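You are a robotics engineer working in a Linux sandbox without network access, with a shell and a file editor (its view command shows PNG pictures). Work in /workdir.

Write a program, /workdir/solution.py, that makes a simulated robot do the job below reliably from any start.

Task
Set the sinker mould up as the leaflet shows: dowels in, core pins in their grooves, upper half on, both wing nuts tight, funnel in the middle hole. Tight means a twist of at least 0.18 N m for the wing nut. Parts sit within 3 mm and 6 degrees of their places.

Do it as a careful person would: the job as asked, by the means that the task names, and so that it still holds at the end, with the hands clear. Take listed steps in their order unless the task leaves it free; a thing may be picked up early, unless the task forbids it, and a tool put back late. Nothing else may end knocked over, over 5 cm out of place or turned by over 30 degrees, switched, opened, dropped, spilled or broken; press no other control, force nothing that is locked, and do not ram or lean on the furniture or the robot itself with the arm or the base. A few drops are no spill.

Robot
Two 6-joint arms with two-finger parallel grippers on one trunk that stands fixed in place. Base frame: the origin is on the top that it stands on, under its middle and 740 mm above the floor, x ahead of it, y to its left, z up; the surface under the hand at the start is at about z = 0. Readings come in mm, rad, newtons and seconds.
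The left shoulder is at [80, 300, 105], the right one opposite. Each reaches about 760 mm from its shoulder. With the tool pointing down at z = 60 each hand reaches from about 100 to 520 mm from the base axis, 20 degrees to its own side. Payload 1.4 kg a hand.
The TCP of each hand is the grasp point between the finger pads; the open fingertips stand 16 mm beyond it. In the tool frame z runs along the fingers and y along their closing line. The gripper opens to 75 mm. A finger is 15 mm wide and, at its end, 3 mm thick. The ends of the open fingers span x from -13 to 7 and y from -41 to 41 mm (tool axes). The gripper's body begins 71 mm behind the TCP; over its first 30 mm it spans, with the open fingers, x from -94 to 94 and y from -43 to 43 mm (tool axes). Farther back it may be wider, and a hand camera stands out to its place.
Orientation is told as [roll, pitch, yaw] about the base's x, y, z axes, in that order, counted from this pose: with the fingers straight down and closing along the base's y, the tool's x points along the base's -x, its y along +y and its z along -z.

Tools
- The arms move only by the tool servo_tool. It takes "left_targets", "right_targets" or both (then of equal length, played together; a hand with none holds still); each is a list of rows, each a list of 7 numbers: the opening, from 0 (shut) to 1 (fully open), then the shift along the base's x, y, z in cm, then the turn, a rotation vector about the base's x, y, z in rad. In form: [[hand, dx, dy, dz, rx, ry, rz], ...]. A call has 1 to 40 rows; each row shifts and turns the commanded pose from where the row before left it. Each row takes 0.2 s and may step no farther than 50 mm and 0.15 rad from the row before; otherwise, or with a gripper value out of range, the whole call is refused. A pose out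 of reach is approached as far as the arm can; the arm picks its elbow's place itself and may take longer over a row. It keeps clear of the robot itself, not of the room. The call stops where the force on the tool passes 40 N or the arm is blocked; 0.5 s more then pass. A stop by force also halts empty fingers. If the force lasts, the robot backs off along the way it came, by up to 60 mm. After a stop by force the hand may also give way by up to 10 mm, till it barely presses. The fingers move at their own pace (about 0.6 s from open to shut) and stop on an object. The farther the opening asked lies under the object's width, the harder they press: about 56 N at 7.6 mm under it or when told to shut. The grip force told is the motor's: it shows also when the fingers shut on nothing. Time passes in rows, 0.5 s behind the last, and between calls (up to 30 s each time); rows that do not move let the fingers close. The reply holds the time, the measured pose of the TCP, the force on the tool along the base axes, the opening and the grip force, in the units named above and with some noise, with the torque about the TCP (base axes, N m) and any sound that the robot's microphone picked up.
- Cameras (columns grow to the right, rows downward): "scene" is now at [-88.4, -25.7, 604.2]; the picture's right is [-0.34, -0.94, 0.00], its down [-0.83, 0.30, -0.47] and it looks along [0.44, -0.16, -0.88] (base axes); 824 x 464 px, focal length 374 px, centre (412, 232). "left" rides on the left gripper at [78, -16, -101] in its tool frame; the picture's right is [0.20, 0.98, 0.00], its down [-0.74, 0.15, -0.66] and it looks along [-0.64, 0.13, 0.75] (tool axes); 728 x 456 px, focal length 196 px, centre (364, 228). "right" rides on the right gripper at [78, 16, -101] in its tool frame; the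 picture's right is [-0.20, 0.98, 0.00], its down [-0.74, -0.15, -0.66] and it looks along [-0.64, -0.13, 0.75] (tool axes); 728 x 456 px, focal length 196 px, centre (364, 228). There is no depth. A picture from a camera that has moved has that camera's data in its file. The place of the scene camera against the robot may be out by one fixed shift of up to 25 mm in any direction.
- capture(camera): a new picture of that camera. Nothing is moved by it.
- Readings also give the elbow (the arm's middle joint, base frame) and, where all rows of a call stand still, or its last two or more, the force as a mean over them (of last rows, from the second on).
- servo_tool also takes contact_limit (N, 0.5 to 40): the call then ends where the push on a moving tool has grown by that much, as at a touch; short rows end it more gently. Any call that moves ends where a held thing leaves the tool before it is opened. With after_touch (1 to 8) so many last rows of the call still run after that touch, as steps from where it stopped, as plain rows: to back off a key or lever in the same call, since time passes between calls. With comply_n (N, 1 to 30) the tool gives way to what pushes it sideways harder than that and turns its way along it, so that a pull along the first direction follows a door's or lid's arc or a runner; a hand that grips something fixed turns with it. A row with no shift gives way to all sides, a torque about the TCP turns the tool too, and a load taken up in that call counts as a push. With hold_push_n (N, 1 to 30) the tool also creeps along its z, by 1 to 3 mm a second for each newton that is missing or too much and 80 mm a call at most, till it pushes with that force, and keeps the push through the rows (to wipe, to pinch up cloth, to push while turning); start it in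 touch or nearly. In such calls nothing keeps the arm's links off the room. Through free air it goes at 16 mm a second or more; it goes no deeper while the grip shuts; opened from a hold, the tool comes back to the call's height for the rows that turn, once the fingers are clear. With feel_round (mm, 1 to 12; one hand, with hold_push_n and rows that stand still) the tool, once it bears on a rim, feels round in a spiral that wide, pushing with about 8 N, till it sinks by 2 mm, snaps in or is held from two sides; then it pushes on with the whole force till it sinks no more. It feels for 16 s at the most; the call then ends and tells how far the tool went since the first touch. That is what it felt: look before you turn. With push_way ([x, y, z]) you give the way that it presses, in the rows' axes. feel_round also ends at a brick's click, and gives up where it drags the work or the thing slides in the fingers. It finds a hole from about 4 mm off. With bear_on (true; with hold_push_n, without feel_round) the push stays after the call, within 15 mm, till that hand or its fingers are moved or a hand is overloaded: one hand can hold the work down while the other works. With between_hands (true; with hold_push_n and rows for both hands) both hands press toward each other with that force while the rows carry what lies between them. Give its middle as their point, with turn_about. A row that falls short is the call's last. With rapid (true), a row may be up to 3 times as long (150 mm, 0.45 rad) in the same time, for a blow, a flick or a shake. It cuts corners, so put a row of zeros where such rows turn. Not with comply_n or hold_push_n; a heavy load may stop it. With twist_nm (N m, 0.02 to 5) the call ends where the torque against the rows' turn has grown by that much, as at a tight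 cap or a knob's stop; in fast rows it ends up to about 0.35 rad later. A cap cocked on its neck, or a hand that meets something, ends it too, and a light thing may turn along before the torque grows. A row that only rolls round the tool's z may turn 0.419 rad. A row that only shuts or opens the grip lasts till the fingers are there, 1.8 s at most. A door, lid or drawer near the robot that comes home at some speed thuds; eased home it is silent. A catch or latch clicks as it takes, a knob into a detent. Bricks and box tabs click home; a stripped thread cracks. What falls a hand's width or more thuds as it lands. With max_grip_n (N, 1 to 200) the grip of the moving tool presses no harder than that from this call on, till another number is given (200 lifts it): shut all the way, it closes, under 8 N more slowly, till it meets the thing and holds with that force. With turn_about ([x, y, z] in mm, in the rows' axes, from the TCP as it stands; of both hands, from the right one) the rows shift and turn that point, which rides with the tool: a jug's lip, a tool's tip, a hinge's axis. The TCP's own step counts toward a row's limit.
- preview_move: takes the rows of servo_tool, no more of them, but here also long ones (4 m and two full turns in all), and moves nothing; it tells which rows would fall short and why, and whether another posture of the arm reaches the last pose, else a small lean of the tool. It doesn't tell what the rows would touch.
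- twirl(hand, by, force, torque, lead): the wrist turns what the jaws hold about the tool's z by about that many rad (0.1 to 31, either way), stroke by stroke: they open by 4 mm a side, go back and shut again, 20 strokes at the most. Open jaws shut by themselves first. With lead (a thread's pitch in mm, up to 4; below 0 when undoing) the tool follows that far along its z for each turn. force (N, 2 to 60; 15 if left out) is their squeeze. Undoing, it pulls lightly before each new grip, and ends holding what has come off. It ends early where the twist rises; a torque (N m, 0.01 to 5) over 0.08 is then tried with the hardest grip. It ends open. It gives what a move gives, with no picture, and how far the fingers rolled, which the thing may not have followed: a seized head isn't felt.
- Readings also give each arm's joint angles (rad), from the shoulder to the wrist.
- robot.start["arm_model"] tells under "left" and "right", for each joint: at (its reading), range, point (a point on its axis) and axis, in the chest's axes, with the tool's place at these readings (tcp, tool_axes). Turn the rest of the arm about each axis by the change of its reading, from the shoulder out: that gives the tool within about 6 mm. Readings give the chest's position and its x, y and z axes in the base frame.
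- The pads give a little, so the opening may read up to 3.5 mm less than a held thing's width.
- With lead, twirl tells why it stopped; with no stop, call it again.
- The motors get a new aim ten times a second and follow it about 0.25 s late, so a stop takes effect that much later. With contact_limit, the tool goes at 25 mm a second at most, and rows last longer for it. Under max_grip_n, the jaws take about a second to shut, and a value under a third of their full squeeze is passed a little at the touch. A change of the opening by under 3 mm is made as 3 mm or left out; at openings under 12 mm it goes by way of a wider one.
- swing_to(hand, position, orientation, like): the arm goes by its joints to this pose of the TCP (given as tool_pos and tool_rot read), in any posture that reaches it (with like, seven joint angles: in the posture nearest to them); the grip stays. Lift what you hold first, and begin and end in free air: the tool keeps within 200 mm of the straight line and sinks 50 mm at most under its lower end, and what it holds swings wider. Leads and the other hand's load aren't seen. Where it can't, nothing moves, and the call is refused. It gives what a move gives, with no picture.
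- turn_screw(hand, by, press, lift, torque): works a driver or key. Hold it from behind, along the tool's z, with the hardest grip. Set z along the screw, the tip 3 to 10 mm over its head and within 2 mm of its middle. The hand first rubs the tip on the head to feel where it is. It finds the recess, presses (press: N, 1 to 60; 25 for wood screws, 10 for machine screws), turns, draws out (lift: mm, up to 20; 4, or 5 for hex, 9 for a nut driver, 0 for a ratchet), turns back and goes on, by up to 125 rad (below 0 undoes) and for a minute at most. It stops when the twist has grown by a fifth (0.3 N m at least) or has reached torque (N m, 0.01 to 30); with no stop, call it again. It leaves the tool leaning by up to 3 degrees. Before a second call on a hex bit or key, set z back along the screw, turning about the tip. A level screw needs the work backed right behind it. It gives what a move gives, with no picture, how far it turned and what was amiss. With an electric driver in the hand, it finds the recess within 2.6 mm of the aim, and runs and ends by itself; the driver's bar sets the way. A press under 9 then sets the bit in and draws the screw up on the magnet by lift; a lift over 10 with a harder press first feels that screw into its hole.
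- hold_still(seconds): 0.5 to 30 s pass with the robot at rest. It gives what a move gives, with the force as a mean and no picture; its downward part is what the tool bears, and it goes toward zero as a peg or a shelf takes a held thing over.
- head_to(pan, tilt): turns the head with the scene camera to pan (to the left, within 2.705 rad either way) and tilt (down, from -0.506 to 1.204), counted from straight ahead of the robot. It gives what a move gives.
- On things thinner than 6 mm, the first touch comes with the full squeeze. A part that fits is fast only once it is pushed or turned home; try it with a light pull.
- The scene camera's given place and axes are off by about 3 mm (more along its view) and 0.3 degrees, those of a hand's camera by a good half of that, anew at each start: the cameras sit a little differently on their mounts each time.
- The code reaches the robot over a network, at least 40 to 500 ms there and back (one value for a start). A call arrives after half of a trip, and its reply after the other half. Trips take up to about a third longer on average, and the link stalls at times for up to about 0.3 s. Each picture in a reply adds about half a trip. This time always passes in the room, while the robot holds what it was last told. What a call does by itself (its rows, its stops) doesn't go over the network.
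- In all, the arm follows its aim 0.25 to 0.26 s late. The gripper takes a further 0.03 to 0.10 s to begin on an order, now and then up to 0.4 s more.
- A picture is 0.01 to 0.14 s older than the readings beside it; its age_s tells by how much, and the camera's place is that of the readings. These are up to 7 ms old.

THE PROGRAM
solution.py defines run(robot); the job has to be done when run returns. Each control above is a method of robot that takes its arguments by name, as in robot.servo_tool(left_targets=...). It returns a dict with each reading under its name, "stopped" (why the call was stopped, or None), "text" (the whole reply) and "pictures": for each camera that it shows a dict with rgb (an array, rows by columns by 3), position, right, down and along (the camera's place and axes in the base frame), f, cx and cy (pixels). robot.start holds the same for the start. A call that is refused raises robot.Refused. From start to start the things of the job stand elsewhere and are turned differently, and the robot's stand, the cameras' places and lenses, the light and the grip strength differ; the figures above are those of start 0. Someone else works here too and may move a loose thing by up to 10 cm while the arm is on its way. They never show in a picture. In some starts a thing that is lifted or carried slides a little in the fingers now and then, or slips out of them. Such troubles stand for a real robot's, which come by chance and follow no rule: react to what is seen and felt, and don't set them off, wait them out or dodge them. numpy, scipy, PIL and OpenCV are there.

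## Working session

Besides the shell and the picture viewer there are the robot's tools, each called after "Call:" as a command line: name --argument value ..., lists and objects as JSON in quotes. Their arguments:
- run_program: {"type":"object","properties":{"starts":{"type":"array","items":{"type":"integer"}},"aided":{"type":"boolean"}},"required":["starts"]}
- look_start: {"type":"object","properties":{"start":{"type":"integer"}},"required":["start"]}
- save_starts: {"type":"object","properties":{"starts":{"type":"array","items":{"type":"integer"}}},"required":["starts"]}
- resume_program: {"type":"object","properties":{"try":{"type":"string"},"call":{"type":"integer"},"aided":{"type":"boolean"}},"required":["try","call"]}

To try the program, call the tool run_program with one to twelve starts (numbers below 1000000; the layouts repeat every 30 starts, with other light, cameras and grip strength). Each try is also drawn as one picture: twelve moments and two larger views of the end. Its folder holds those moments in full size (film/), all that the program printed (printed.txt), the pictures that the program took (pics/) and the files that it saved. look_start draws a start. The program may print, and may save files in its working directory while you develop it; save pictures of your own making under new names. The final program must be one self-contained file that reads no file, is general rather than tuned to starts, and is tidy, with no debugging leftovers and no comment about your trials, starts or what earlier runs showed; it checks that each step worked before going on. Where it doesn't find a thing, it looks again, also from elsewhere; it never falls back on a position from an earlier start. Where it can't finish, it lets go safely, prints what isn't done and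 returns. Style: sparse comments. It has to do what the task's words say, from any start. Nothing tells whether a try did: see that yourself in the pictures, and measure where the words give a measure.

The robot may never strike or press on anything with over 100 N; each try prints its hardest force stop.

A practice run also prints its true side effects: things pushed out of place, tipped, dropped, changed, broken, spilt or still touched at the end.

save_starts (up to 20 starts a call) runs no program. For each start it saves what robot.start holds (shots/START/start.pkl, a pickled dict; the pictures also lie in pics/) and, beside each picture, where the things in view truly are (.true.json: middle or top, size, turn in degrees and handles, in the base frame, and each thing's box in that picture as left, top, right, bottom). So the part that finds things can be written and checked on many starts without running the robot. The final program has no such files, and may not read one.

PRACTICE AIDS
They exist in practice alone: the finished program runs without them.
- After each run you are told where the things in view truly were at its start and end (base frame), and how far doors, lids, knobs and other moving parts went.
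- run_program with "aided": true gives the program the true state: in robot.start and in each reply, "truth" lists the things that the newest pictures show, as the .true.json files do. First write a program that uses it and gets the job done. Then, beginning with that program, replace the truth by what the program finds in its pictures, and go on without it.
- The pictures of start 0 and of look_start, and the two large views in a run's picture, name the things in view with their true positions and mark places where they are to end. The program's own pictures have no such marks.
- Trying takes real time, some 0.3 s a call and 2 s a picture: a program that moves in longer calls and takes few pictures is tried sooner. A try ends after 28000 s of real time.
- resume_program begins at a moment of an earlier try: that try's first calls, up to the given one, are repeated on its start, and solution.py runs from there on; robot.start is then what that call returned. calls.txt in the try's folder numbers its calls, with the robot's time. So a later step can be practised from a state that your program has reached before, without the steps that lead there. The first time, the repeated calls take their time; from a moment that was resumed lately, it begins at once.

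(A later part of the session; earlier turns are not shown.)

```bash
cd /workdir && cat src/e_find.py src/f_hand.py
```

```text
# ---------------------------------------------------------------- seeing the loose parts

def ramp(x, zero, one):
    return np.clip((x - zero) / (one - zero), 0, 1)


def likeness(view, kind):
    """How much each pixel has the kind's colour, from 0 to 1."""
    if kind not in view.maps:
        r, g, b = np.moveaxis(view.rgb + 6, -1, 0)
        warm, level = np.log(r / b), (r + g + b) / 3
        if kind is NUT:
            like = ramp(np.log(g / b), 0.5, 0.8)
            like = np.maximum(like, ramp(g, 190, 215) * cv2.dilate(like, np.ones((5, 5), np.uint8)))
        elif kind is PIN:
            like = ramp((b - g) / np.maximum(cv2.dilate(b - g, np.ones((7, 7), np.uint8)), 45), 0.2, 0.8)
        elif kind is FUNNEL:
            like = np.maximum(ramp(warm, 0.5, 0.2) * ramp(level, 125, 95), ramp(r, 60, 40))
        else:
            like = ramp(warm, 0.48, 0.16) * ramp(level, 35, 55)
        view.maps[kind] = like.astype(np.float32)
    return view.maps[kind]


def coloured(kind, T):
    """The pieces of a part that show its colour. A dowel's lower sides only mirror what is round it."""
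    if kind is DOWEL:
        if abs(T[2, 2]) > 0.7:
            return [apply(T, lathe((5.3, 14 * np.sign(T[2, 2]))))]
        return [apply(T, lathe((4.5, -13.7), (4.5, 13.7))) + 2 * Z]
    return [apply(T, piece) for piece in kind.pieces[:1 if kind is PIN else None]]


def outline(view, pieces):
    """The edges of the silhouette of convex pieces."""
    rows, hulls = [], []
    for P in pieces:
        uv = view.project(P)
        corner = cv2.convexHull(uv.astype(np.float32), returnPoints=False)[:, 0]
        a, b = P[corner], P[np.roll(corner, -1)]
        ends = np.cumsum(norm(b - a))
        s = np.arange(0.5, ends[-1], max(1.3, ends[-1] / 120))
        k = np.searchsorted(ends, s)
        tangent = unit(b - a)[k]
        point = b[k] - (ends[k] - s)[:, None] * tangent
        outward = unit(np.cross(tangent, point - view.T[:3, 3]))
        outward *= np.sign(np.sum(outward * (point - P.mean(0)), 1))[:, None]
        rows.append(np.c_[point, tangent, outward, np.zeros((len(s), 6))])
        hulls.append((uv[corner], unit(uv[np.roll(corner, -1)] - uv[corner])[:, ::-1] * (1, -1)))
    for i, own in enumerate(rows):
        uv = view.project(own[:, :3] + 0.8 * own[:, 6:9])
        covered = [np.all(np.sum((uv[:, None] - a) * n, -1) < 0, 1) for j, (a, n) in enumerate(hulls) if j != i]
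        rows[i] = own[~np.any(covered, 0)] if covered else own
    return Edges(np.vstack(rows))


def masked(view, kind, solids, centre=None):
    """A copy of the view that leaves out what has the kind's colour too, or stands in front of the centre."""
    out = copy.copy(view)
    out.hidden = np.zeros_like(view.hidden)
    probes = None if centre is None else centre + kind.radius * 0.5 * vec(X, -X, Y, -Y, 0 * Z)
    for points, colour, solid in solids:
        if colour in kind.mistaken or (solid and probes is not None and blocked(view.T[:3, 3], probes, [solid]).any()):
            view.fill(out.hidden, points)
    out.hidden = cv2.dilate(out.hidden, np.ones((4, 4), np.uint8)) | view.hidden
    return out


def overlap(view, kind, pieces):
    """Pixel counts (right colour in the silhouette, seen in it, stray round it, unseen) and where the colour pulls."""
    uvs = [view.project(P) for P in pieces]
    pad = int(5 * view.f / max(apply(inv(view.T), pieces[0][0])[2], 40)) + 2
    low = np.clip(np.vstack(uvs).min(0) - pad, 0, view.size).astype(int)
    high = np.clip(np.vstack(uvs).max(0) + pad + 1, 0, view.size).astype(int)
    if np.any(high <= low):
        return np.zeros(4), np.zeros(2)
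    window = np.s_[low[1]:high[1], low[0]:high[0]]
    tells = view.hidden[window] == 0
    inside = np.zeros(tells.shape, np.uint8)
    for uv in uvs:
        cv2.fillConvexPoly(inside, cv2.convexHull(np.round((uv - low) * 16).astype(np.int32)), 1, shift=4)
    near = cv2.dilate(inside, np.ones((2 * pad + 1, 2 * pad + 1), np.uint8))
    whole = inside.sum()
    like, inside = likeness(view, kind)[window] * near * tells, (inside * tells).astype(np.float32)
    hit, a, b = np.sum(like * inside), cv2.moments(inside), cv2.moments(like)
    pull = vec(b['m10'], b['m01']) / max(b['m00'], 1) - vec(a['m10'], a['m01']) / max(a['m00'], 1)
    return vec(hit, a['m00'], b['m00'] - hit, whole - a['m00']), pull * (min(a['m00'], b['m00']) > 4)


def markings(kind, T):
    """Edges on a part that has to be told from the mould, whose colour it shares; else None."""
    if kind is UPPER:
        return upper_edges().moved(T)
    if kind is DOWEL and abs(T[2, 2]) > 0.9 and T[2, 3] > MOULD_TOP - 3:
        return ellipse((0, 0, 14 * np.sign(T[2, 2])), 4.5, 4.5, BRIGHT, 32).moved(T)
    return None


def matches(view, kind, T, reach):
    """The part's edges that should show in the view, and those found there."""
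    edges = markings(kind, T)
    if edges is not None:
        edges = view.whole.visible(edges)
        return edges, view.whole.match(edges, reach)
    edges = view.visible(outline(view, coloured(kind, T)))
    return edges, view.match(edges, reach, 0.2, likeness(view, kind))


def edge_share(views, kind, T):
    fitting = seen = 0
    for view in views:
        edges, found = matches(view, kind, T, 1.5)
        fitting, seen = fitting + np.sum(abs(view.misfit(*found, T[:3, 3])[0]) < 1), seen + len(edges.rows)
    return fitting / (seen + 5)


def agreement(views, kind, T):
    """How well a part at T explains the views, from 0 to 1."""
    if markings(kind, T) is not None:
        return edge_share(views, kind, T)
    patches = [(kind, coloured(kind, T))] + [(NUT, [apply(T, PIN.pieces[1])])] * (kind is PIN)
    hit, area, stray, unseen = np.sum([overlap(view, *patch)[0] for view in views for patch in patches], 0)
    return hit / (area + stray + 0.15 * unseen + 8)


def centred(views, kind, T, rise):
    """T shifted so that the silhouettes sit on the coloured patches; rise is how free its height is."""
    pieces, rows, wanted = coloured(kind, T), [np.diag([0.05, 0.05, 1 / rise])], [np.zeros(3)]
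    for view in views:
        pull = overlap(view, kind, pieces)[1]
        if pull.any():
            middle = pieces[0].mean(0)
            rows.append((view.project(middle + np.eye(3)) - view.project(middle)).T)
            wanted.append(pull)
    return shifted(T, np.linalg.lstsq(np.vstack(rows), np.concatenate(wanted), rcond=None)[0])


def fit(views, kind, T, sigma, axes=np.eye(3), reaches=(4, 2.5, 1.5)):
    """Refine a pose by edges. sigma says how far it may go in shift and turn, along the given axes."""
    start, both = T, np.kron(np.eye(2), axes)
    info = both @ np.diag(np.array(sigma, float) ** -2) @ both.T
    for reach in reaches:
        found = [matches(view, kind, T, reach)[1] for view in views]
        anchor = inv(T)
        for scale in (2.0, 1.2, 0.8):
            parts = [view.misfit(apply(T @ anchor, P), n, uv, T[:3, 3]) for view, (P, n, uv) in zip(views, found)]
            r, J = (np.concatenate(column) for column in zip(*parts))
            T = nudged(T, robust_step(r, J, max(scale * reach, 1.8), info, gap_to(start, T), 1.5)[0])
    return T


RESTING, ROLLING = (20, 20, 0.15, 0.003, 0.003, 1), (20, 20, 0.15, 0.2, 0.003, 1)
FREE, NEAR = (20, 20, 10, 1, 1, 1), (4, 4, 3, 0.05, 0.05, 0.2)


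def grounded(kind, T, relief):
    """T raised or lowered till the part touches what is under it."""
    P = apply(T, kind.points * (0.9, 0.9, 1))
    return shifted(T, Z * np.max(relief.height(P) - apply(T, kind.points)[:, 2]))


def locate(views, kind, spot, relief):
    """The best pose for a part near the spot, and its agreement with the views."""
    levels = np.unique(relief.height(spot + lathe((0, 0), (0.6 * kind.radius, 0), n=8)).round())
    tries = [(shifted(pose(about(Z, yaw)) @ rest, (*spot[:2], level)), RESTING) for level in levels[:3]
             for rest in kind.rests for yaw in circle(1 if kind.round and abs(rest[2, 2]) > 0.99 else 18)]
    if kind is NUT:
        tries += [(pose(about(Z, a) @ about(X, b) @ about(Z, c), (*spot[:2], levels[0] + 10)), FREE)
                  for a, b, c in grid(circle(12), degrees(30, 150, 30), degrees(-30, 30, 30))]
    ranked = []
    for T, sigma in tries:
        T = centred(views, kind, T, sigma[2] / 10)
        ranked.append((agreement(views, kind, T) + 0.05 * (sigma is RESTING), T, sigma))
    best = (0, None)
    for _, T, sigma in sorted(ranked, key=lambda row: -row[0])[:6]:
        T = centred(views, kind, T, sigma[2] / 10)
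        if kind is NUT and sigma is RESTING and abs(T[2, 2]) < 0.1:
            T = fit(views, kind, T, ROLLING, np.c_[T[:3, 2], np.cross(Z, T[:3, 2]), Z])
        else:
            T = fit(views, kind, T, sigma)
        loose = [(fit(views, kind, T, FREE, reaches=(3, 2, 1.5)), 0.02 if kind is NUT else 0.06)]
        for T, doubt in [(T, 0.02 * (sigma is FREE))] + loose * (kind is not DOWEL and len(views) > 1):
            doubt += 0.03 * max(abs(grounded(kind, T, relief)[2, 3] - T[2, 3]) - 2, 0)
            best = max(best, (agreement(views, kind, T) - doubt, T), key=lambda row: row[0])
    return best


def hot_spots(views, kind, relief, cells, count=6):
    """Places where several views show a patch of the kind's colour and size."""
    sizes = {DOWEL: ((28, 5), (8, 7)), NUT: ((9, 10),), FUNNEL: ((18, 15), (32, 15)), PIN: ((8, 8),), UPPER: ((18, 30),)}
    ground, best = relief.height(cells), np.zeros(len(cells))
    for height, radius in sizes[kind]:
        P, total, weight = cells + np.outer(ground + height, Z), 0, 0
        for view in views:
            like, scale = likeness(view, kind) * (view.hidden == 0), view.f / norm(P - view.T[:3, 3])
            uv, size = view.project(P).reshape(-1, 100, 2), radius * np.percentile(scale, 97)
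            inner, outer = (sample(cv2.GaussianBlur(like, (0, 0), k * size), uv).ravel() for k in (0.5, 2))
            w = view.shows(P) * scale ** 2
            total, weight = total + w * (inner - outer), weight + w
        best = np.maximum(best, total / (weight + 0.2))
    spots = []
    while len(spots) < count and best.max() > 0.12:
        spots.append(cells[best.argmax()])
        best[norm(cells - spots[-1]) < kind.radius] = 0
    return spots


# ---------------------------------------------------------------- the arms

class Hand:
    """One arm. Poses are true poses in the board's frame; the hand camera keeps the readings honest."""

    SIGMA = np.r_[15, 15, 5, 0.02, 0.02, 0.03, [0.04] * 6, [0.005] * 6, 0.003, 0.003, 0.015, 0.03]

    def __init__(self, robot, side, base):
        self.robot, self.side, self.base = robot, side, base
        start = robot.start
        chest = pose(Rotation.from_matrix(np.array(start['chest axes']).T).as_matrix(), start['chest position'])
        self.chain = Chain(start['arm_model'][side], chest)
        self.take(start)
        self.opening, self.gains, self.parked = 1.0, np.ones(3), False
        self.told_mount = inv(self.read) @ camera_pose(start['pictures'][side])
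        self.mount = self.told_mount
        self.errors, self.sightings = np.zeros(22), []
        self.fix, self.fix_q = np.zeros(6), self.q
        self.frame = base

    def take(self, reply):
        self.reply = reply
        R = Rotation.from_euler('xyz', reply[self.side + '_tool_rot']).as_matrix() @ DOWN
        self.read = pose(R, reply[self.side + '_tool_pos'])
        self.q = self.chain.ik(self.read)
        self.gap = reply[self.side + '_finger_gap']
        self.force = np.array(reply.get(self.side + '_mean force', reply[self.side + '_contact_force']))
        self.torque = np.array(reply[self.side + '_torque'])

    # ---- from readings to the true pose

    def error_terms(self, q):
        """How each joint's error depends on the unknowns: offset, scale and sag."""
        upper, fore, tip = q[1], q[1] + q[2] - 0.24, q[1] + q[2] + q[3] - np.pi / 2
        hand = np.cos(tip) * np.sin(q[4])
        sag = np.zeros((6, 4))
        sag[1:5] = np.diag([5 * np.sin(upper) + 4 * np.sin(fore), 4 * np.sin(fore), hand + 0.5 * np.sin(tip),
                            np.sin(tip) * np.cos(q[4])])
        return np.c_[np.eye(6), np.diag(q - (0.5, 0.4, 1.5, 1.2, 1.57, 0)), sag]

    def model(self, q):
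        return self.frame @ self.chain.fk(q + self.error_terms(q) @ self.errors[6:])

    def local_fix(self, q):
        return self.fix * np.exp(-np.sum((q - self.fix_q) ** 2) / 0.5)

    def pose_at(self, q):
        return nudged(self.model(q), self.local_fix(q))

    @property
    def T(self):
        return self.pose_at(self.q)

    def solve(self, T):
        """Joint readings that put the tool truly at T."""
        q = self.rough(T)
        for _ in range(3):
            q = self.chain.ik(inv(self.frame) @ nudged(T, -self.local_fix(q))) - self.error_terms(q) @ self.errors[6:]
        return q

    def rough(self, T):
        """The same to a few millimetres, for many poses at once."""
        return self.chain.ik(inv(self.frame) @ T) - self.errors[6:12]

    def rough_pose(self, q):
        return self.frame @ self.chain.fk(q + self.errors[6:12])

    def margin(self, T):
        return self.chain.margin(self.rough(T))

    def learn(self, q, T, info, loaded):
        """Take in a sighting of the true tool pose, known with the given information."""
        spread = np.linalg.inv(info + np.diag([1e-3] * 3 + [10] * 3))
        loose = np.diag([0.5] * 3 + [0.0025] * 3) ** 2
        if not loaded:
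            self.sightings = self.sightings[-45:] + [(q, T, np.linalg.inv(spread + loose))]
            for _ in range(3):
                H, g = np.diag(self.SIGMA ** -2.0), -self.errors / self.SIGMA ** 2
                for qk, Tk, W in self.sightings:
                    terms, M = self.error_terms(qk), self.model(qk)
                    arm = np.kron(np.eye(2), self.frame[:3, :3]) @ self.chain.jacobian(qk + terms @ self.errors[6:])
                    foot = np.eye(6)
                    foot[:3, 3:] = np.cross(np.eye(3), M[:3, 3] - self.foot()).T
                    J, r = np.c_[foot, arm @ terms], gap_to(M, Tk)
                    W = W / (1 + r @ W @ r / 30) if len(self.sightings) > 4 else W
                    H, g = H + J.T @ W @ J, g + J.T @ W @ r
                self.errors = self.errors + np.linalg.solve(H, g)
                self.frame = nudged(pose(p=self.foot()), self.errors[:6]) @ pose(p=-self.foot()) @ self.base
        loose = loose * (50 if loaded else 4)
        self.fix, self.fix_q = loose @ np.linalg.solve(loose + spread, gap_to(self.model(q), T)), q

    def foot(self):
        return apply(self.base, self.chain.point[0])

    def outline(self):
        """Convex pieces that enclose the arm, for leaving it out of the head's pictures."""
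        links = self.chain.links(self.q)
        joints = [apply(self.base @ L, p) for L, p in zip(links, [*self.chain.point[:4], self.chain.wrist])]
        joints = [joints[0] * (1, 1, 0), *joints[1:], apply(self.T, (-44, 0, -100))]
        ball = lathe((38, -38), (54, 0), (38, 38), n=10)
        cloud = apply(self.T, hand_cloud(self.gap))
        return [np.vstack([a + ball, b + ball]) for a, b in zip(joints, joints[1:])] + [cloud]

    def find_mount(self, pictures):
        """Place the camera on the hand by the outline of the open fingers."""
        found = []
        for picture, gap in pictures:
            view = View(picture, self.told_mount)
            good, seen, _ = register(view, finger_edges(gap), (), (2.5, 0.002), (8, 5, 3, 2, 1.5))
            if good > 0.6 * seen:
                found.append(gap_to(self.told_mount, view.T))
        if found:
            self.mount = nudged(self.told_mount, np.median(found, axis=0))

    def look(self, marks, cover=(), loaded=False):
        """Take a picture and place it against the board's edges; cover lists what the hand carries."""
        edges, boxes, mat = marks
        view = View(self.robot.capture(camera=self.side)['pictures'][self.side], self.T @ self.mount)
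        view.hide_hand(self.T, self.gap)
        bare, guess = view.hidden.copy(), view.T
        for piece in cover:
            view.fill(view.hidden, apply(self.T, piece))
        view.hidden = cv2.dilate(view.hidden, np.ones((3, 3), np.uint8))
        good, seen, H = register(view, edges, boxes, (4, 0.02), (6, 4, 2.5, 1.5))
        if len(self.sightings) < 3 or good < 0.5 * seen:
            first, view.T = (view.T, good, seen, H), guess
            good, seen, H = search(view, edges, boxes, *((18, 0.05) if not self.sightings else (5, 0.025)))
            if first[1] >= good:
                view.T, good, seen, H = first
        view.fit = good, seen
        view.placed = good >= 25 and good >= 0.4 * seen
        if view.placed:
            T = view.T @ inv(self.mount)
            lever = np.eye(6)
            lever[:3, 3:] = np.cross(np.eye(3), view.T[:3, 3] - T[:3, 3]).T
            self.learn(self.q, T, lever.T @ H @ lever, loaded)
        view.T, view.tool = self.T @ self.mount, self.T
        self.gains = view.balance(mat[~blocked(view.T[:3, 3], mat, boxes)], self.gains)
        view.hidden = bare
        return view

    # ---- moving

    def send(self, steps, **options):
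        rows = [[float(x) for x in (self.opening, *(e[:3] / 10), *e[3:])] for e in steps]
        for k in range(0, len(rows), 40):
            self.take(self.robot.servo_tool(**{self.side + '_targets': rows[k:k + 40]}, **options))
            if self.reply['stopped']:
                return False
        return True

    def follow(self, path, pace=30.0, turn=0.13, rest=0, **options):
        """Move through joint readings, by straight lines in joint space."""
        steps, last = [], self.chain.fk(self.q)
        for a, b in zip([self.q] + path[:-1], path):
            n = 1
            while True:
                poses = np.array([last, *self.chain.fk(np.linspace(a, b, n + 1)[1:])])
                leg = gap_to(poses[:-1], poses[1:])
                excess = max(norm(leg[:, :3]).max() / pace, norm(leg[:, 3:]).max() / turn)
                if excess <= 1:
                    break
                n = max(n + 1, int(n * excess))
            steps, last = steps + list(leg), poses[-1]
        return self.send(steps + [np.zeros(6)] * rest, **options)

    def through(self, poses, **options):
        path = [self.solve(T) for T in poses]
        if self.chain.margin(np.array(path)).min() < -0.1:
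            raise NoWay('a move leaves the reach of the %s arm' % self.side)
        return self.follow(path, 45.0, 0.148, **options)

    def straight(self, T, pace=12.0, **options):
        e = gap_to(self.T, T)
        n = int(max(norm(e[:3]) / pace, norm(e[3:]) / 0.1)) + 1
        return self.through([nudged(self.T, e * (i + 1) / n) for i in range(n)], **options)

    def glide(self, T, way, run=9.0, across=0.8, rounds=2):
        """Come to T along a way in short steps, which keeps the slack in the joints on one side."""
        for _ in range(rounds):
            self.straight(shifted(T, -run * way))
            for left in (0.6 * run, 0.3 * run, 0):
                e = gap_to(self.T, shifted(T, -left * way))
                self.straight(nudged(self.T, 0.75 * e + 0.25 * np.r_[e[:3] @ way * way, 0, 0, 0]))
            miss = T[:3, 3] - self.T[:3, 3]
            if norm(miss - miss @ way * way) < across:
                break

    def sink(self, depth, **options):
        """Go straight down, without correcting anything."""
        n = int(abs(depth) / 3) + 1
        return self.send([np.r_[-depth / n * self.frame[2, :3], 0, 0, 0]] * n + [np.zeros(6)] * 2, **options)

    def grip(self, gap, force=None):
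        self.opening = float(np.clip(gap / 75, 0, 1))
        self.send([np.zeros(6)] * 2, **({'max_grip_n': force} if force else {}))
```

```bash
cd /workdir && cat src/g_bench.py src/h_plan.py
```

```text
# ---------------------------------------------------------------- the bench: what stands where, and moving about it

class Bench:
    def __init__(self, robot):
        self.robot, self.parts, self.leaflet = robot, [], None
        self.fixed_edges, self.fixed_boxes = board_edges(), fixture_boxes()
        self.gains = np.ones(3)
        self.base = self.find_board()
        self.hands = [Hand(robot, side, self.base) for side in ('right', 'left')]

    # ---- the board and the leaflet, from the head

    def find_board(self):
        """The robot's base frame as seen from the board."""
        for aim in (None, (0, 1.0), (-0.4, 0.9), (0.4, 0.9)):
            if aim:
                self.robot.head_to(pan=aim[0], tilt=aim[1])
            picture = self.robot.capture(camera='scene')['pictures']['scene']
            view = View(picture, camera_pose(picture))
            cells = grid(np.arange(-100, 800, 4), np.arange(-700, 700, 4), [BOARD_TOP])
            colour = sample(view.rgb, view.project(cells).reshape(225, -1, 2)) + 1
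            r, g, b = np.moveaxis(colour, -1, 0)
            red = (r * b > 1.12 * g * g) & (r > 1.4 * g) & view.shows(cells).reshape(225, -1)
            _, labels, stats, _ = cv2.connectedComponentsWithStats(cv2.morphologyEx(
                red.astype(np.uint8), cv2.MORPH_OPEN, np.ones((3, 3), np.uint8)))
            if len(stats) < 2:
                continue
            patch = cells[labels.ravel() == 1 + stats[1:, cv2.CC_STAT_AREA].argmax(), :2]
            centre, _, angle = cv2.minAreaRect(patch.astype(np.float32))
            guess = inv(pose(about(Z, wrap(np.radians(angle), np.pi / 2)), (*centre, 0)))
            view.T = guess @ view.T
            good, seen, _ = search(view, self.fixed_edges + mould_edges(), self.fixed_boxes, 15, 0.015, 0.96)
            if good > max(300, 0.6 * seen):
                found = view.T @ inv(camera_pose(picture))
                yaw = np.arctan2(found[1, 0], found[0, 0])
                middle = apply(inv(found), (0, 0, 0))
                self.head_fix = found
                return inv(pose(about(Z, -yaw), (middle[0], middle[1], 0)))
        raise Trouble('the casting board is not in sight')

    def overview(self):
        picture = self.robot.capture(camera='scene')['pictures']['scene']
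        view = View(picture, self.head_fix @ camera_pose(picture))
        for hand in self.hands:
            for piece in hand.outline():
                view.fill(view.hidden, piece)
        edges, boxes, mat = self.marks()
        register(view, edges, boxes, (3, 0.005), (3, 2, 1.5))
        self.gains = view.balance(mat[~blocked(view.T[:3, 3], mat, boxes)], self.gains)
        return view

    def find_leaflet(self, view):
        """Fit the sheet's lower edge and corners: pale inside, table outside."""
        r, g, b = np.moveaxis(view.rgb, -1, 0)
        pale = ((b > 0.72 * r) & (g > 110)).astype(np.float32)
        across = np.linspace(-200, 200, 15)
        inside = [(3, y, 5) for y in across] + [(0.72 * z, s * 205, z) for s in (1, -1) for z in (8, 20, 32, 44)]
        outside = [(-6, y, 0) for y in across] + [(0.72 * z, s * 217, z) for s in (1, -1) for z in (8, 20, 32, 44)]
        tries = grid(np.arange(150, 330, 3), np.arange(-250, 251, 5), degrees(-10, 10, 1))
        T, score = pose(about(Z, tries[:, 2]), tries * (1, 1, 0)), 0
        for points, sign in ((inside, 1), (outside, -1)):
            uv = np.clip(view.project(apply(T, points)), 0, view.size - 1).astype(int)
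            score = score + sign * pale[uv[..., 1], uv[..., 0]].mean(1)
        best = tries[score > score.max() - 0.02].mean(0)
        self.leaflet = pose(about(Z, best[2]), best * (1, 1, 0)) if score.max() > 0.4 else None

    # ---- the model of the bench

    def every(self, kind):
        return [part for part in self.parts if part.kind is kind]

    def boxes(self, without=()):
        boxes = list(self.fixed_boxes)
        for part in self.parts:
            if part not in without and part.T is not None:
                low, high = part.kind.points.min(0), part.kind.points.max(0)
                boxes.append(box(*np.c_[low, high].ravel(), part.T))
        return boxes

    def marks(self):
        """The edges that place a picture, the boxes that may hide them, and spots of bare mat."""
        edges, boxes = self.fixed_edges + mould_edges(), self.boxes()
        for part in self.every(UPPER):
            if part.done:
                edges += upper_edges().moved(part.T)
        return edges, boxes, grid(np.arange(-135, 136, 10), np.arange(-250, 251, 10), [BOARD_TOP])

    def solids(self, without=()):
        """Everything known as convex pieces: its points, its colour and, if it can hide a part, its box."""
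        solids = [(corners(solid), 'grey' if 0 < k < 5 or solid[0][2, 3] > 50 else 'wood', solid)
                  for k, solid in enumerate(self.fixed_boxes)]
        for part in self.parts:
            if part not in without and part.T is not None:
                for k, piece in enumerate(part.kind.pieces):
                    colour = ('blue', 'brass', 'grey')[k] if part.kind is PIN else part.kind.colour
                    solids.append((apply(part.T, piece), colour, box(*np.c_[piece.min(0), piece.max(0)].ravel(), part.T)))
        for hand in self.hands:
            foot = hand.foot() * (1, 1, 0)
            solids += [(foot + lathe((58, 0), (58, 150)), 'dark', None),
                       (foot + grid((-45, 45), (-105, 105), (0, 12)), 'dark', None)]
        return solids + [(apply(self.base, lathe((r, 0), (r, z))), 'dark', None) for r, z in ((65, 60), (45, 400))]

    def relief(self, without=()):
        return Relief([points for points, _, _ in self.solids(without)], self.leaflet)

    def backdrop(self, without=()):
        sheet = [(0.73 * z + x, y, z) for x in (-3, 60) for y in (-215, 215) for z in (0, 255)]
        return self.solids(without) + ([] if self.leaflet is None else [(apply(self.leaflet, sheet), 'grey', None)])

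    # ---- free moves

    def route(self, hand, goal, relief, cloud):
        """Joint readings that lead to the goal with room to spare, or None."""
        start = hand.q
        ends = hand.rough_pose(np.array([start, goal]))
        radii = (2, 7, 16)
        end_room = relief.headroom(ends, cloud, radii)[:, None] - 1.5

        def free(path):
            q = np.vstack([np.linspace(a, b, int(np.abs(b - a).max() / 0.02) + 2)
                           for a, b in zip([start] + path, path)])
            T = hand.rough_pose(q)
            away = norm(T[:, None, :3, 3] - ends[:, :3, 3]) + 100 * norm(T[:, None, :3, 0] - ends[:, :3, 0])
            need = np.where(away < 4 * vec(*radii)[:, None, None], end_room + 0.1 * away,
                            np.maximum(end_room + 0.3 * away, 3))
            return np.all(relief.headroom(T, cloud, radii) > np.minimum(need.min(-1), 14))

        def raised(q, T, height):
            for lean in (0, 0.15, 0.3, 0.5, 0.8):
                inward = unit((hand.foot() - T[:3, 3]) * (1, 1, 0))
                over = hand.rough(nudged(T, np.r_[height * Z, lean * np.cross(Z, inward)]))
                if hand.chain.margin(over) > 0.03 and np.abs(over - q).max() < 1.3:
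                    return over
            return q - (0, height / 350, 0, 0, 0, 0)

        if free([goal]):
            return [goal]
        for top in (60, 90, 115, 140, 170, 210):
            path = [raised(q, T, top - T[2, 3]) for q, T in zip((start, goal), ends) if T[2, 3] < top] + [goal]
            if free(path):
                return path
        chance = np.random.default_rng(0)
        for _ in range(300):
            top = chance.uniform(40, 200)
            a, b = (raised(q, T, max(top - T[2, 3], 0)) for q, T in zip((start, goal), ends))
            between = a + (b - a) * chance.uniform(0, 1, 6) + chance.normal((0, -0.3, 0, 0, 0, 0), 0.25)
            if hand.chain.margin(between) > 0.05 and free([a, between, b, goal]):
                return [a, between, b, goal]
        return None

    def travel(self, hand, T, without=(), load=()):
        """Take the hand to T through free air, after putting the other one out of the way."""
        other = self.hands[hand is self.hands[0]]
        if not other.parked:
            self.park(other)
        self.move(hand, hand.solve(T), without, load)
        hand.parked = False

    def move(self, hand, goal, without=(), load=()):
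        cloud = np.vstack([hand_cloud(max(hand.gap, 75 * hand.opening)), *load])
        path = self.route(hand, goal, self.relief(without), cloud)
        if path is None:
            raise NoWay('no free way for the %s hand' % hand.side)
        if not hand.follow(path):
            raise Trouble('the %s hand was stopped: %s' % (hand.side, hand.reply['stopped']))

    def park(self, hand):
        foot = hand.chain.point[0]
        side = np.sign(foot[1])
        spot = foot * (1, 1, 0) + about(Z, side * 1.0) @ (280, 0, 160)
        self.move(hand, hand.chain.ik(hand_pose(spot, side * 1.0, -0.3)))
        hand.parked = True

    def viewpoint(self, hand, point, distance, heading=None, earlier=()):
        """A free tool pose with the point in plain view, or None. Without a heading: aslant, unlike earlier views."""
        tries = grid(circle(24), degrees(-45, 15, 15), (-15, 15, 50), (distance, distance + 20, distance + 45))
        T = hand_pose(point, tries[:, 0], tries[:, 1]) @ pose(p=-np.c_[tries[:, 2], 0 * tries[:, 0], tries[:, 3]])
        q, eye = hand.rough(T), apply(T, hand.mount[:3, 3])
        cost = abs(tries[:, 1]) + (tries[:, 3] - distance) / 60
        if heading is None:
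            way = unit(eye - point)
            cost += 0.2 * np.abs(q - hand.q).max(1) + 3 * abs(np.arcsin(way[:, 2]) - 1.03)
            for view in earlier:
                cost += 3 * ramp(np.arccos(np.minimum(way @ unit(view.T[:3, 3] - point), 1)), 0.95, 0)
        else:
            cost += abs(tries[:, 1]) + abs(wrap(tries[:, 0] - heading)) - tries[:, 2] / 100
        others = [solid for solid in self.boxes() if np.any(abs(apply(inv(solid[0]), point)) > solid[1])]
        cost += 3 * blocked(point + 3 * Z, eye, others)
        ok = (hand.chain.margin(q) > 0.08) & (self.relief().headroom(T, hand_cloud(75), [16])[0] > 12)
        return T[np.where(ok, cost, np.inf).argmin()] if ok.any() else None

    def look(self, hand, cover=(), loaded=False):
        return hand.look(self.marks(), cover, loaded)


# ---------------------------------------------------------------- choosing hands, grips and places to regrip

BACK_OFF, PLAY = 34.0, 3.0
MOULD_SPOTS = [vec(MOULD_X, y, UPPER_TOP) for y in (-32, 32)]


def backed(T, distance=BACK_OFF):
    return T @ pose(p=(0, 0, -distance))


class Station:
    """Where a part is taken or put: its possible poses there, a cost for each, and how far it rises clear."""

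    def __init__(self, kind, poses, lift, costs=0.0, rest=None, grips=None, side=None):
        poses = np.reshape(poses, (-1, 4, 4))
        self.poses = (poses[:, None] @ kind.alike).reshape(-1, 4, 4)
        self.costs = np.repeat(np.broadcast_to(costs, len(poses)), len(kind.alike))
        self.kind, self.lift, self.rest = kind, lift, poses[0] if rest is None else rest
        self.grips, self.side = np.ones(len(kind.grips), bool) if grips is None else grips, side


def stance_costs(hand, T, width, lift, relief):
    """How awkward it is for the hand to stand at each of these poses with the part; inf where it can't."""
    cost = np.full(len(T), np.inf)
    extremes = grid((7, -7), (-width / 2, width / 2), [14]), grid((-94, 97), (-29, 29), (-62, -97))[[0, 2, 5, 7]]
    k = np.flatnonzero(T[:, 2, 2] < -0.4)
    k = k[relief.headroom(T[k], np.vstack(extremes), [0])[0] > 0.8]
    if not len(k):
        return cost
    margin = np.min([hand.margin(S) for S in (T[k], backed(T[k]), shifted(T[k], lift * Z))], 0)
    k, margin = k[margin > 0.04], margin[margin > 0.04]
    cloud = hand_cloud(width + 2 * PLAY)
    room = relief.headroom(T[k], cloud, (2, 4, 7, 11))
    keep = room[0] > 0.8
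    k, margin, room = k[keep], margin[keep], room[:, keep]
    on_way = np.minimum(*(relief.headroom(S, cloud[::2], [4])[0] for S in (backed(T[k]), backed(T[k], BACK_OFF / 2))))
    cost[k] = (3 * ramp(margin, 0.3, 0.04) ** 2 + 1.5 * np.arccos(np.minimum(-T[k, 2, 2], 1)) ** 2
               + 0.5 * ramp(room[0], 3.5, 0.8) + vec(1.5, 0.6, 0.3) @ (room[1:] < 0.8) + 3 * (on_way < 2)
               + ramp(norm(T[k, :2, 3] - hand.foot()[:2]), 380, 560) + 0.25 * ramp(np.sum(unit(T[k, :2, 3]) * -T[k, :2, 0], 1), -0.3, 1))
    return cost


def station_costs(hand, station, relief, wanted=True):
    """For each grip, its least cost at the station and the pose of the part that goes with it."""
    kind = station.kind
    costs, poses = np.full(len(kind.grips), np.inf), np.zeros((len(kind.grips), 4, 4))
    wanted = wanted & (station.side in (None, hand.side))
    for width in np.unique(kind.widths[station.grips & wanted]):
        g = np.flatnonzero(station.grips & wanted & (kind.widths == width))
        T = (station.poses[None] @ kind.grips[g, None]).reshape(-1, 4, 4)
        table = stance_costs(hand, T, width, station.lift, relief).reshape(len(g), -1) + station.costs
        costs[g], poses[g] = table.min(1), station.poses[table.argmin(1)]
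    return costs, poses


def free_spots(hands, relief, kind, count=7):
    """Level places with room round them, well within reach and spread out; those for both arms come first."""
    P = grid(np.arange(-210, 131, 10), np.arange(-340, 341, 10), [0])
    P[:, 2] = relief.height(P)
    ring = P[:, None] + lathe((kind.radius - 2, 0), (0, 0), n=10)
    level = np.all(abs(relief.height(ring, 11) - P[:, 2:]) < 0.5, 1) & np.all(abs(relief.height(ring) - P[:, 2:]) < 0.5, 1)
    P = P[level & (P[:, 2] < BOARD_TOP + 1)]
    reach = np.array([norm((P - hand.foot())[:, :2]) for hand in hands])
    around = P[:, None] + lathe((50, 0), (80, 0), (110, 0), n=12)
    merit = np.sum(ramp(reach, 450, 380) * ramp(reach, 190, 260), 0) + 0.3 * (P[:, 2] > 1)
    merit -= np.mean(np.minimum(relief.height(around, 16) - P[:, 2:], 70).clip(0), 1) / 25 + norm(P[:, :2]) / 1000
    spots = []
    while len(spots) < count and len(P):
        spots.append(P[merit.argmax()])
        merit = merit - 1.2 * ramp(norm(P - spots[-1]), 170, 30)
    return spots


def stopovers(hands, relief, kind):
    """Stations where the part may be set down and taken anew. A wing nut rights itself if let go a little aslant."""
    out = []
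    spots = free_spots(hands, relief, kind, 6 if kind is NUT else 4)
    if kind is NUT:
        spots += [spot for spot in MOULD_SPOTS if abs(relief.height(spot, 16) - spot[2]) < 2]
    for spot in spots:
        for rest in kind.rests[:2]:
            upright = abs(rest[2, 2]) > 0.99
            slants = degrees(-20, 20, 10) if kind is NUT and upright else [0]
            for yaw in circle(12)[:1 if kind.round and upright else 6 if upright else 12]:
                T = shifted(pose(about(Z, yaw)) @ rest, spot)
                poses = [grounded(kind, T @ pose(about(X, a)), relief) for a in slants]
                out.append((Station(kind, poses, 20, 2.5 * np.abs(slants) + (kind is FUNNEL) * upright, T),
                            Station(kind, T, 20)))
    return out


class Move:
    """One hand takes a part from one pose with one grip and puts it in another at a station."""

    def __init__(self, cost, hand, g, start, end, station, lift, final):
        self.cost, self.hand, self.start, self.end, self.station = cost, hand, start, end, station
        self.lift, self.final = lift, final
        self.grip, self.width = station.kind.grips[g], station.kind.widths[g]


def plan(hands, relief, start, goal, shunned=(), direct=False):
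    """The first move on the cheapest way to the goal station, or None. shunned lists tool poses that failed."""
    kind, fare = start.kind, 4.0
    take = [station_costs(hand, start, relief) for hand in hands]
    for costs, poses in take:
        for T in shunned:
            costs += 2.0 * (norm((poses @ kind.grips - T)[:, :3, :3].reshape(-1, 9)) < 0.4)
    puts = [(goal, [station_costs(hand, goal, relief) for hand in hands], 0.0)]

    def best():
        options = [(costs + take[h][0] + kind.costs + fare + onward, h, poses, station)
                   for station, both, onward in puts for h, (costs, poses) in enumerate(both)]
        costs, h, poses, station = min(options, key=lambda option: option[0].min())
        g = costs.argmin()
        return Move(costs[g], hands[h], g, take[h][1][g], poses[g], station, start.lift, station is goal)

    if not np.isfinite([costs for costs, _ in take]).any():
        return None
    if best().cost > 2 * fare + 0.5 and not direct:
        nodes = stopovers(hands, relief, kind)
        wanted = [np.isfinite(costs) for costs, _ in take]
        setting = [[station_costs(hand, put, relief, w) for hand, w in zip(hands, wanted)] for put, _ in nodes]
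        ahead = np.array([costs for costs, _ in puts[0][1]])
        for depth in range(3):
            onward = np.array([np.min([station_costs(hand, regrip, relief, np.isfinite(a))[0] + a + kind.costs + fare
                                       for hand, a in zip(hands, ahead)]) for _, regrip in nodes])
            puts[1:] = zip([put for put, _ in nodes], setting, onward)
            if best().cost < (depth + 3) * fare + 3:
                break
            for k in np.argsort(onward)[:30]:
                ahead = np.minimum(ahead, [station_costs(hand, nodes[k][0], relief)[0] + onward[k] for hand in hands])
    return best() if np.isfinite(best().cost) else None


def pinched(kind, T):
    """A stand-in for the kind whose grips are all the ways to pinch it from above as it lies at T."""
    P, holds = np.vstack([skin(piece, 1.3) for piece in kind.pieces]) @ T[:3, :3].T, []
    xs, zs = np.arange(-20, 21, 2.0), np.arange(-20, 5, 2.0)
    places = grid(xs, [0], zs)
    for R in hand_pose((0, 0, 0), *grid(circle(24), degrees(-30, 30, 30)).T)[:, :3, :3]:
        Q = np.float32(P @ R)
        x, z = Q[:, 0] - np.float32(xs[:, None, None]), Q[:, 2] - np.float32(zs[:, None])
        between = (z < 15) & (x < FINGER_FRONT) & (x > np.interp(-z, -FINGER[:, 0], FINGER[:, 2]))
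        reach = np.array([np.where(between, s * Q[:, 1], -50).max(-1) for s in (1, -1)])
        touch = [between & (s * Q[:, 1] > side[..., None] - 0.5) for s, side in zip((1, -1), reach)]
        a, b = (np.float32(t) @ Q / np.maximum(t.sum(-1), 1)[..., None] for t in touch)
        skew = norm((a - b)[..., ::2]) / np.maximum(reach.sum(0), 1)
        near = np.ones((3, 3), np.uint8)
        most, least = (np.array([f(side, near) for side in reach]) for f in (cv2.dilate, cv2.erode))
        cost = 25 * cv2.dilate(skew, near) ** 2 + (reach - least).max(0) ** 2 / 2 + norm((a + b)[..., ::2]) / 20
        for k in np.flatnonzero((cost < 6) & (least.sum(0) > 2.5) & (most.sum(0) < 60)):
            high, low = most.reshape(2, -1)[:, k]
            grip = pose(T[:3, :3].T @ R) @ pose(p=places[k] + (high - low) / 2 * Y)
            holds.append((grip, 2 * np.ceil((high + low) / 2), cost.flat[k]))
    other = copy.copy(kind)
    other.grips, other.widths, other.costs = (np.array(column) for column in zip(*holds))
    other.alike = np.eye(4)[None]
    return other


def fetch(hands, relief, kind, T, shunned):
    """A move that only brings the part out to a free place, as it lies."""
    kind = pinched(kind, T)
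    poses = [grounded(kind, pose(about(Z, yaw) @ T[:3, :3], spot), relief)
             for spot in free_spots(hands, relief, kind, 3) for yaw in circle(8)]
    return plan(hands, relief, Station(kind, T, 20), Station(kind, shifted(np.array(poses), 3 * Z), 20), shunned, True)


def levelled(kind, T, relief):
    """A lying wing nut is gripped as if its wings were level, though it may have rolled a little."""
    if kind is NUT and abs(T[2, 2]) < 0.25 and abs(T[2, 0]) < 0.5:
        axis = unit(T[:3, 2] * (1, 1, 0))
        flat = pose(np.c_[np.cross(Z, axis), Z, axis], T[:3, 3] * (1, 1, 0) + (relief.height(T[:3, 3]) + 7.8) * Z)
        if abs(flat[2, 3] - T[2, 3]) < 2.5:
            return flat
    return T


def goal_station(kind, T):
    """The station at which a part that belongs at T is let go."""
    if kind is DOWEL:
        return Station(kind, shifted(T, 4 * Z), 20, rest=T)
    if kind is NUT:
        square = (kind.grips[:, 2, 2] < -0.999) & (kind.costs == 0)
        return Station(kind, pose(about(Z, circle(24)[:12]), (*T[:2, 3], STUD_TOP + 10.5)), 12, rest=T, grips=square,
                       side='left' if T[1, 3] > 0 else 'right')
    return Station(kind, T, 40 if kind is UPPER else 20)


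SEATS = {DOWEL: [pose(p=(x, y, MOULD_TOP + 2)) for x, y in DOWEL_HOLES],
         PIN: [pose(about(Y, np.pi / 2), (-81.3, y, MOULD_TOP)) for y in GROOVES],
         UPPER: [UPPER_SEAT],
         NUT: [pose(p=(x, y, UPPER_TOP + 10.5)) for x, y in STUDS],
         FUNNEL: [pose(p=(MOULD_X, 0, UPPER_TOP + 11))]}
```

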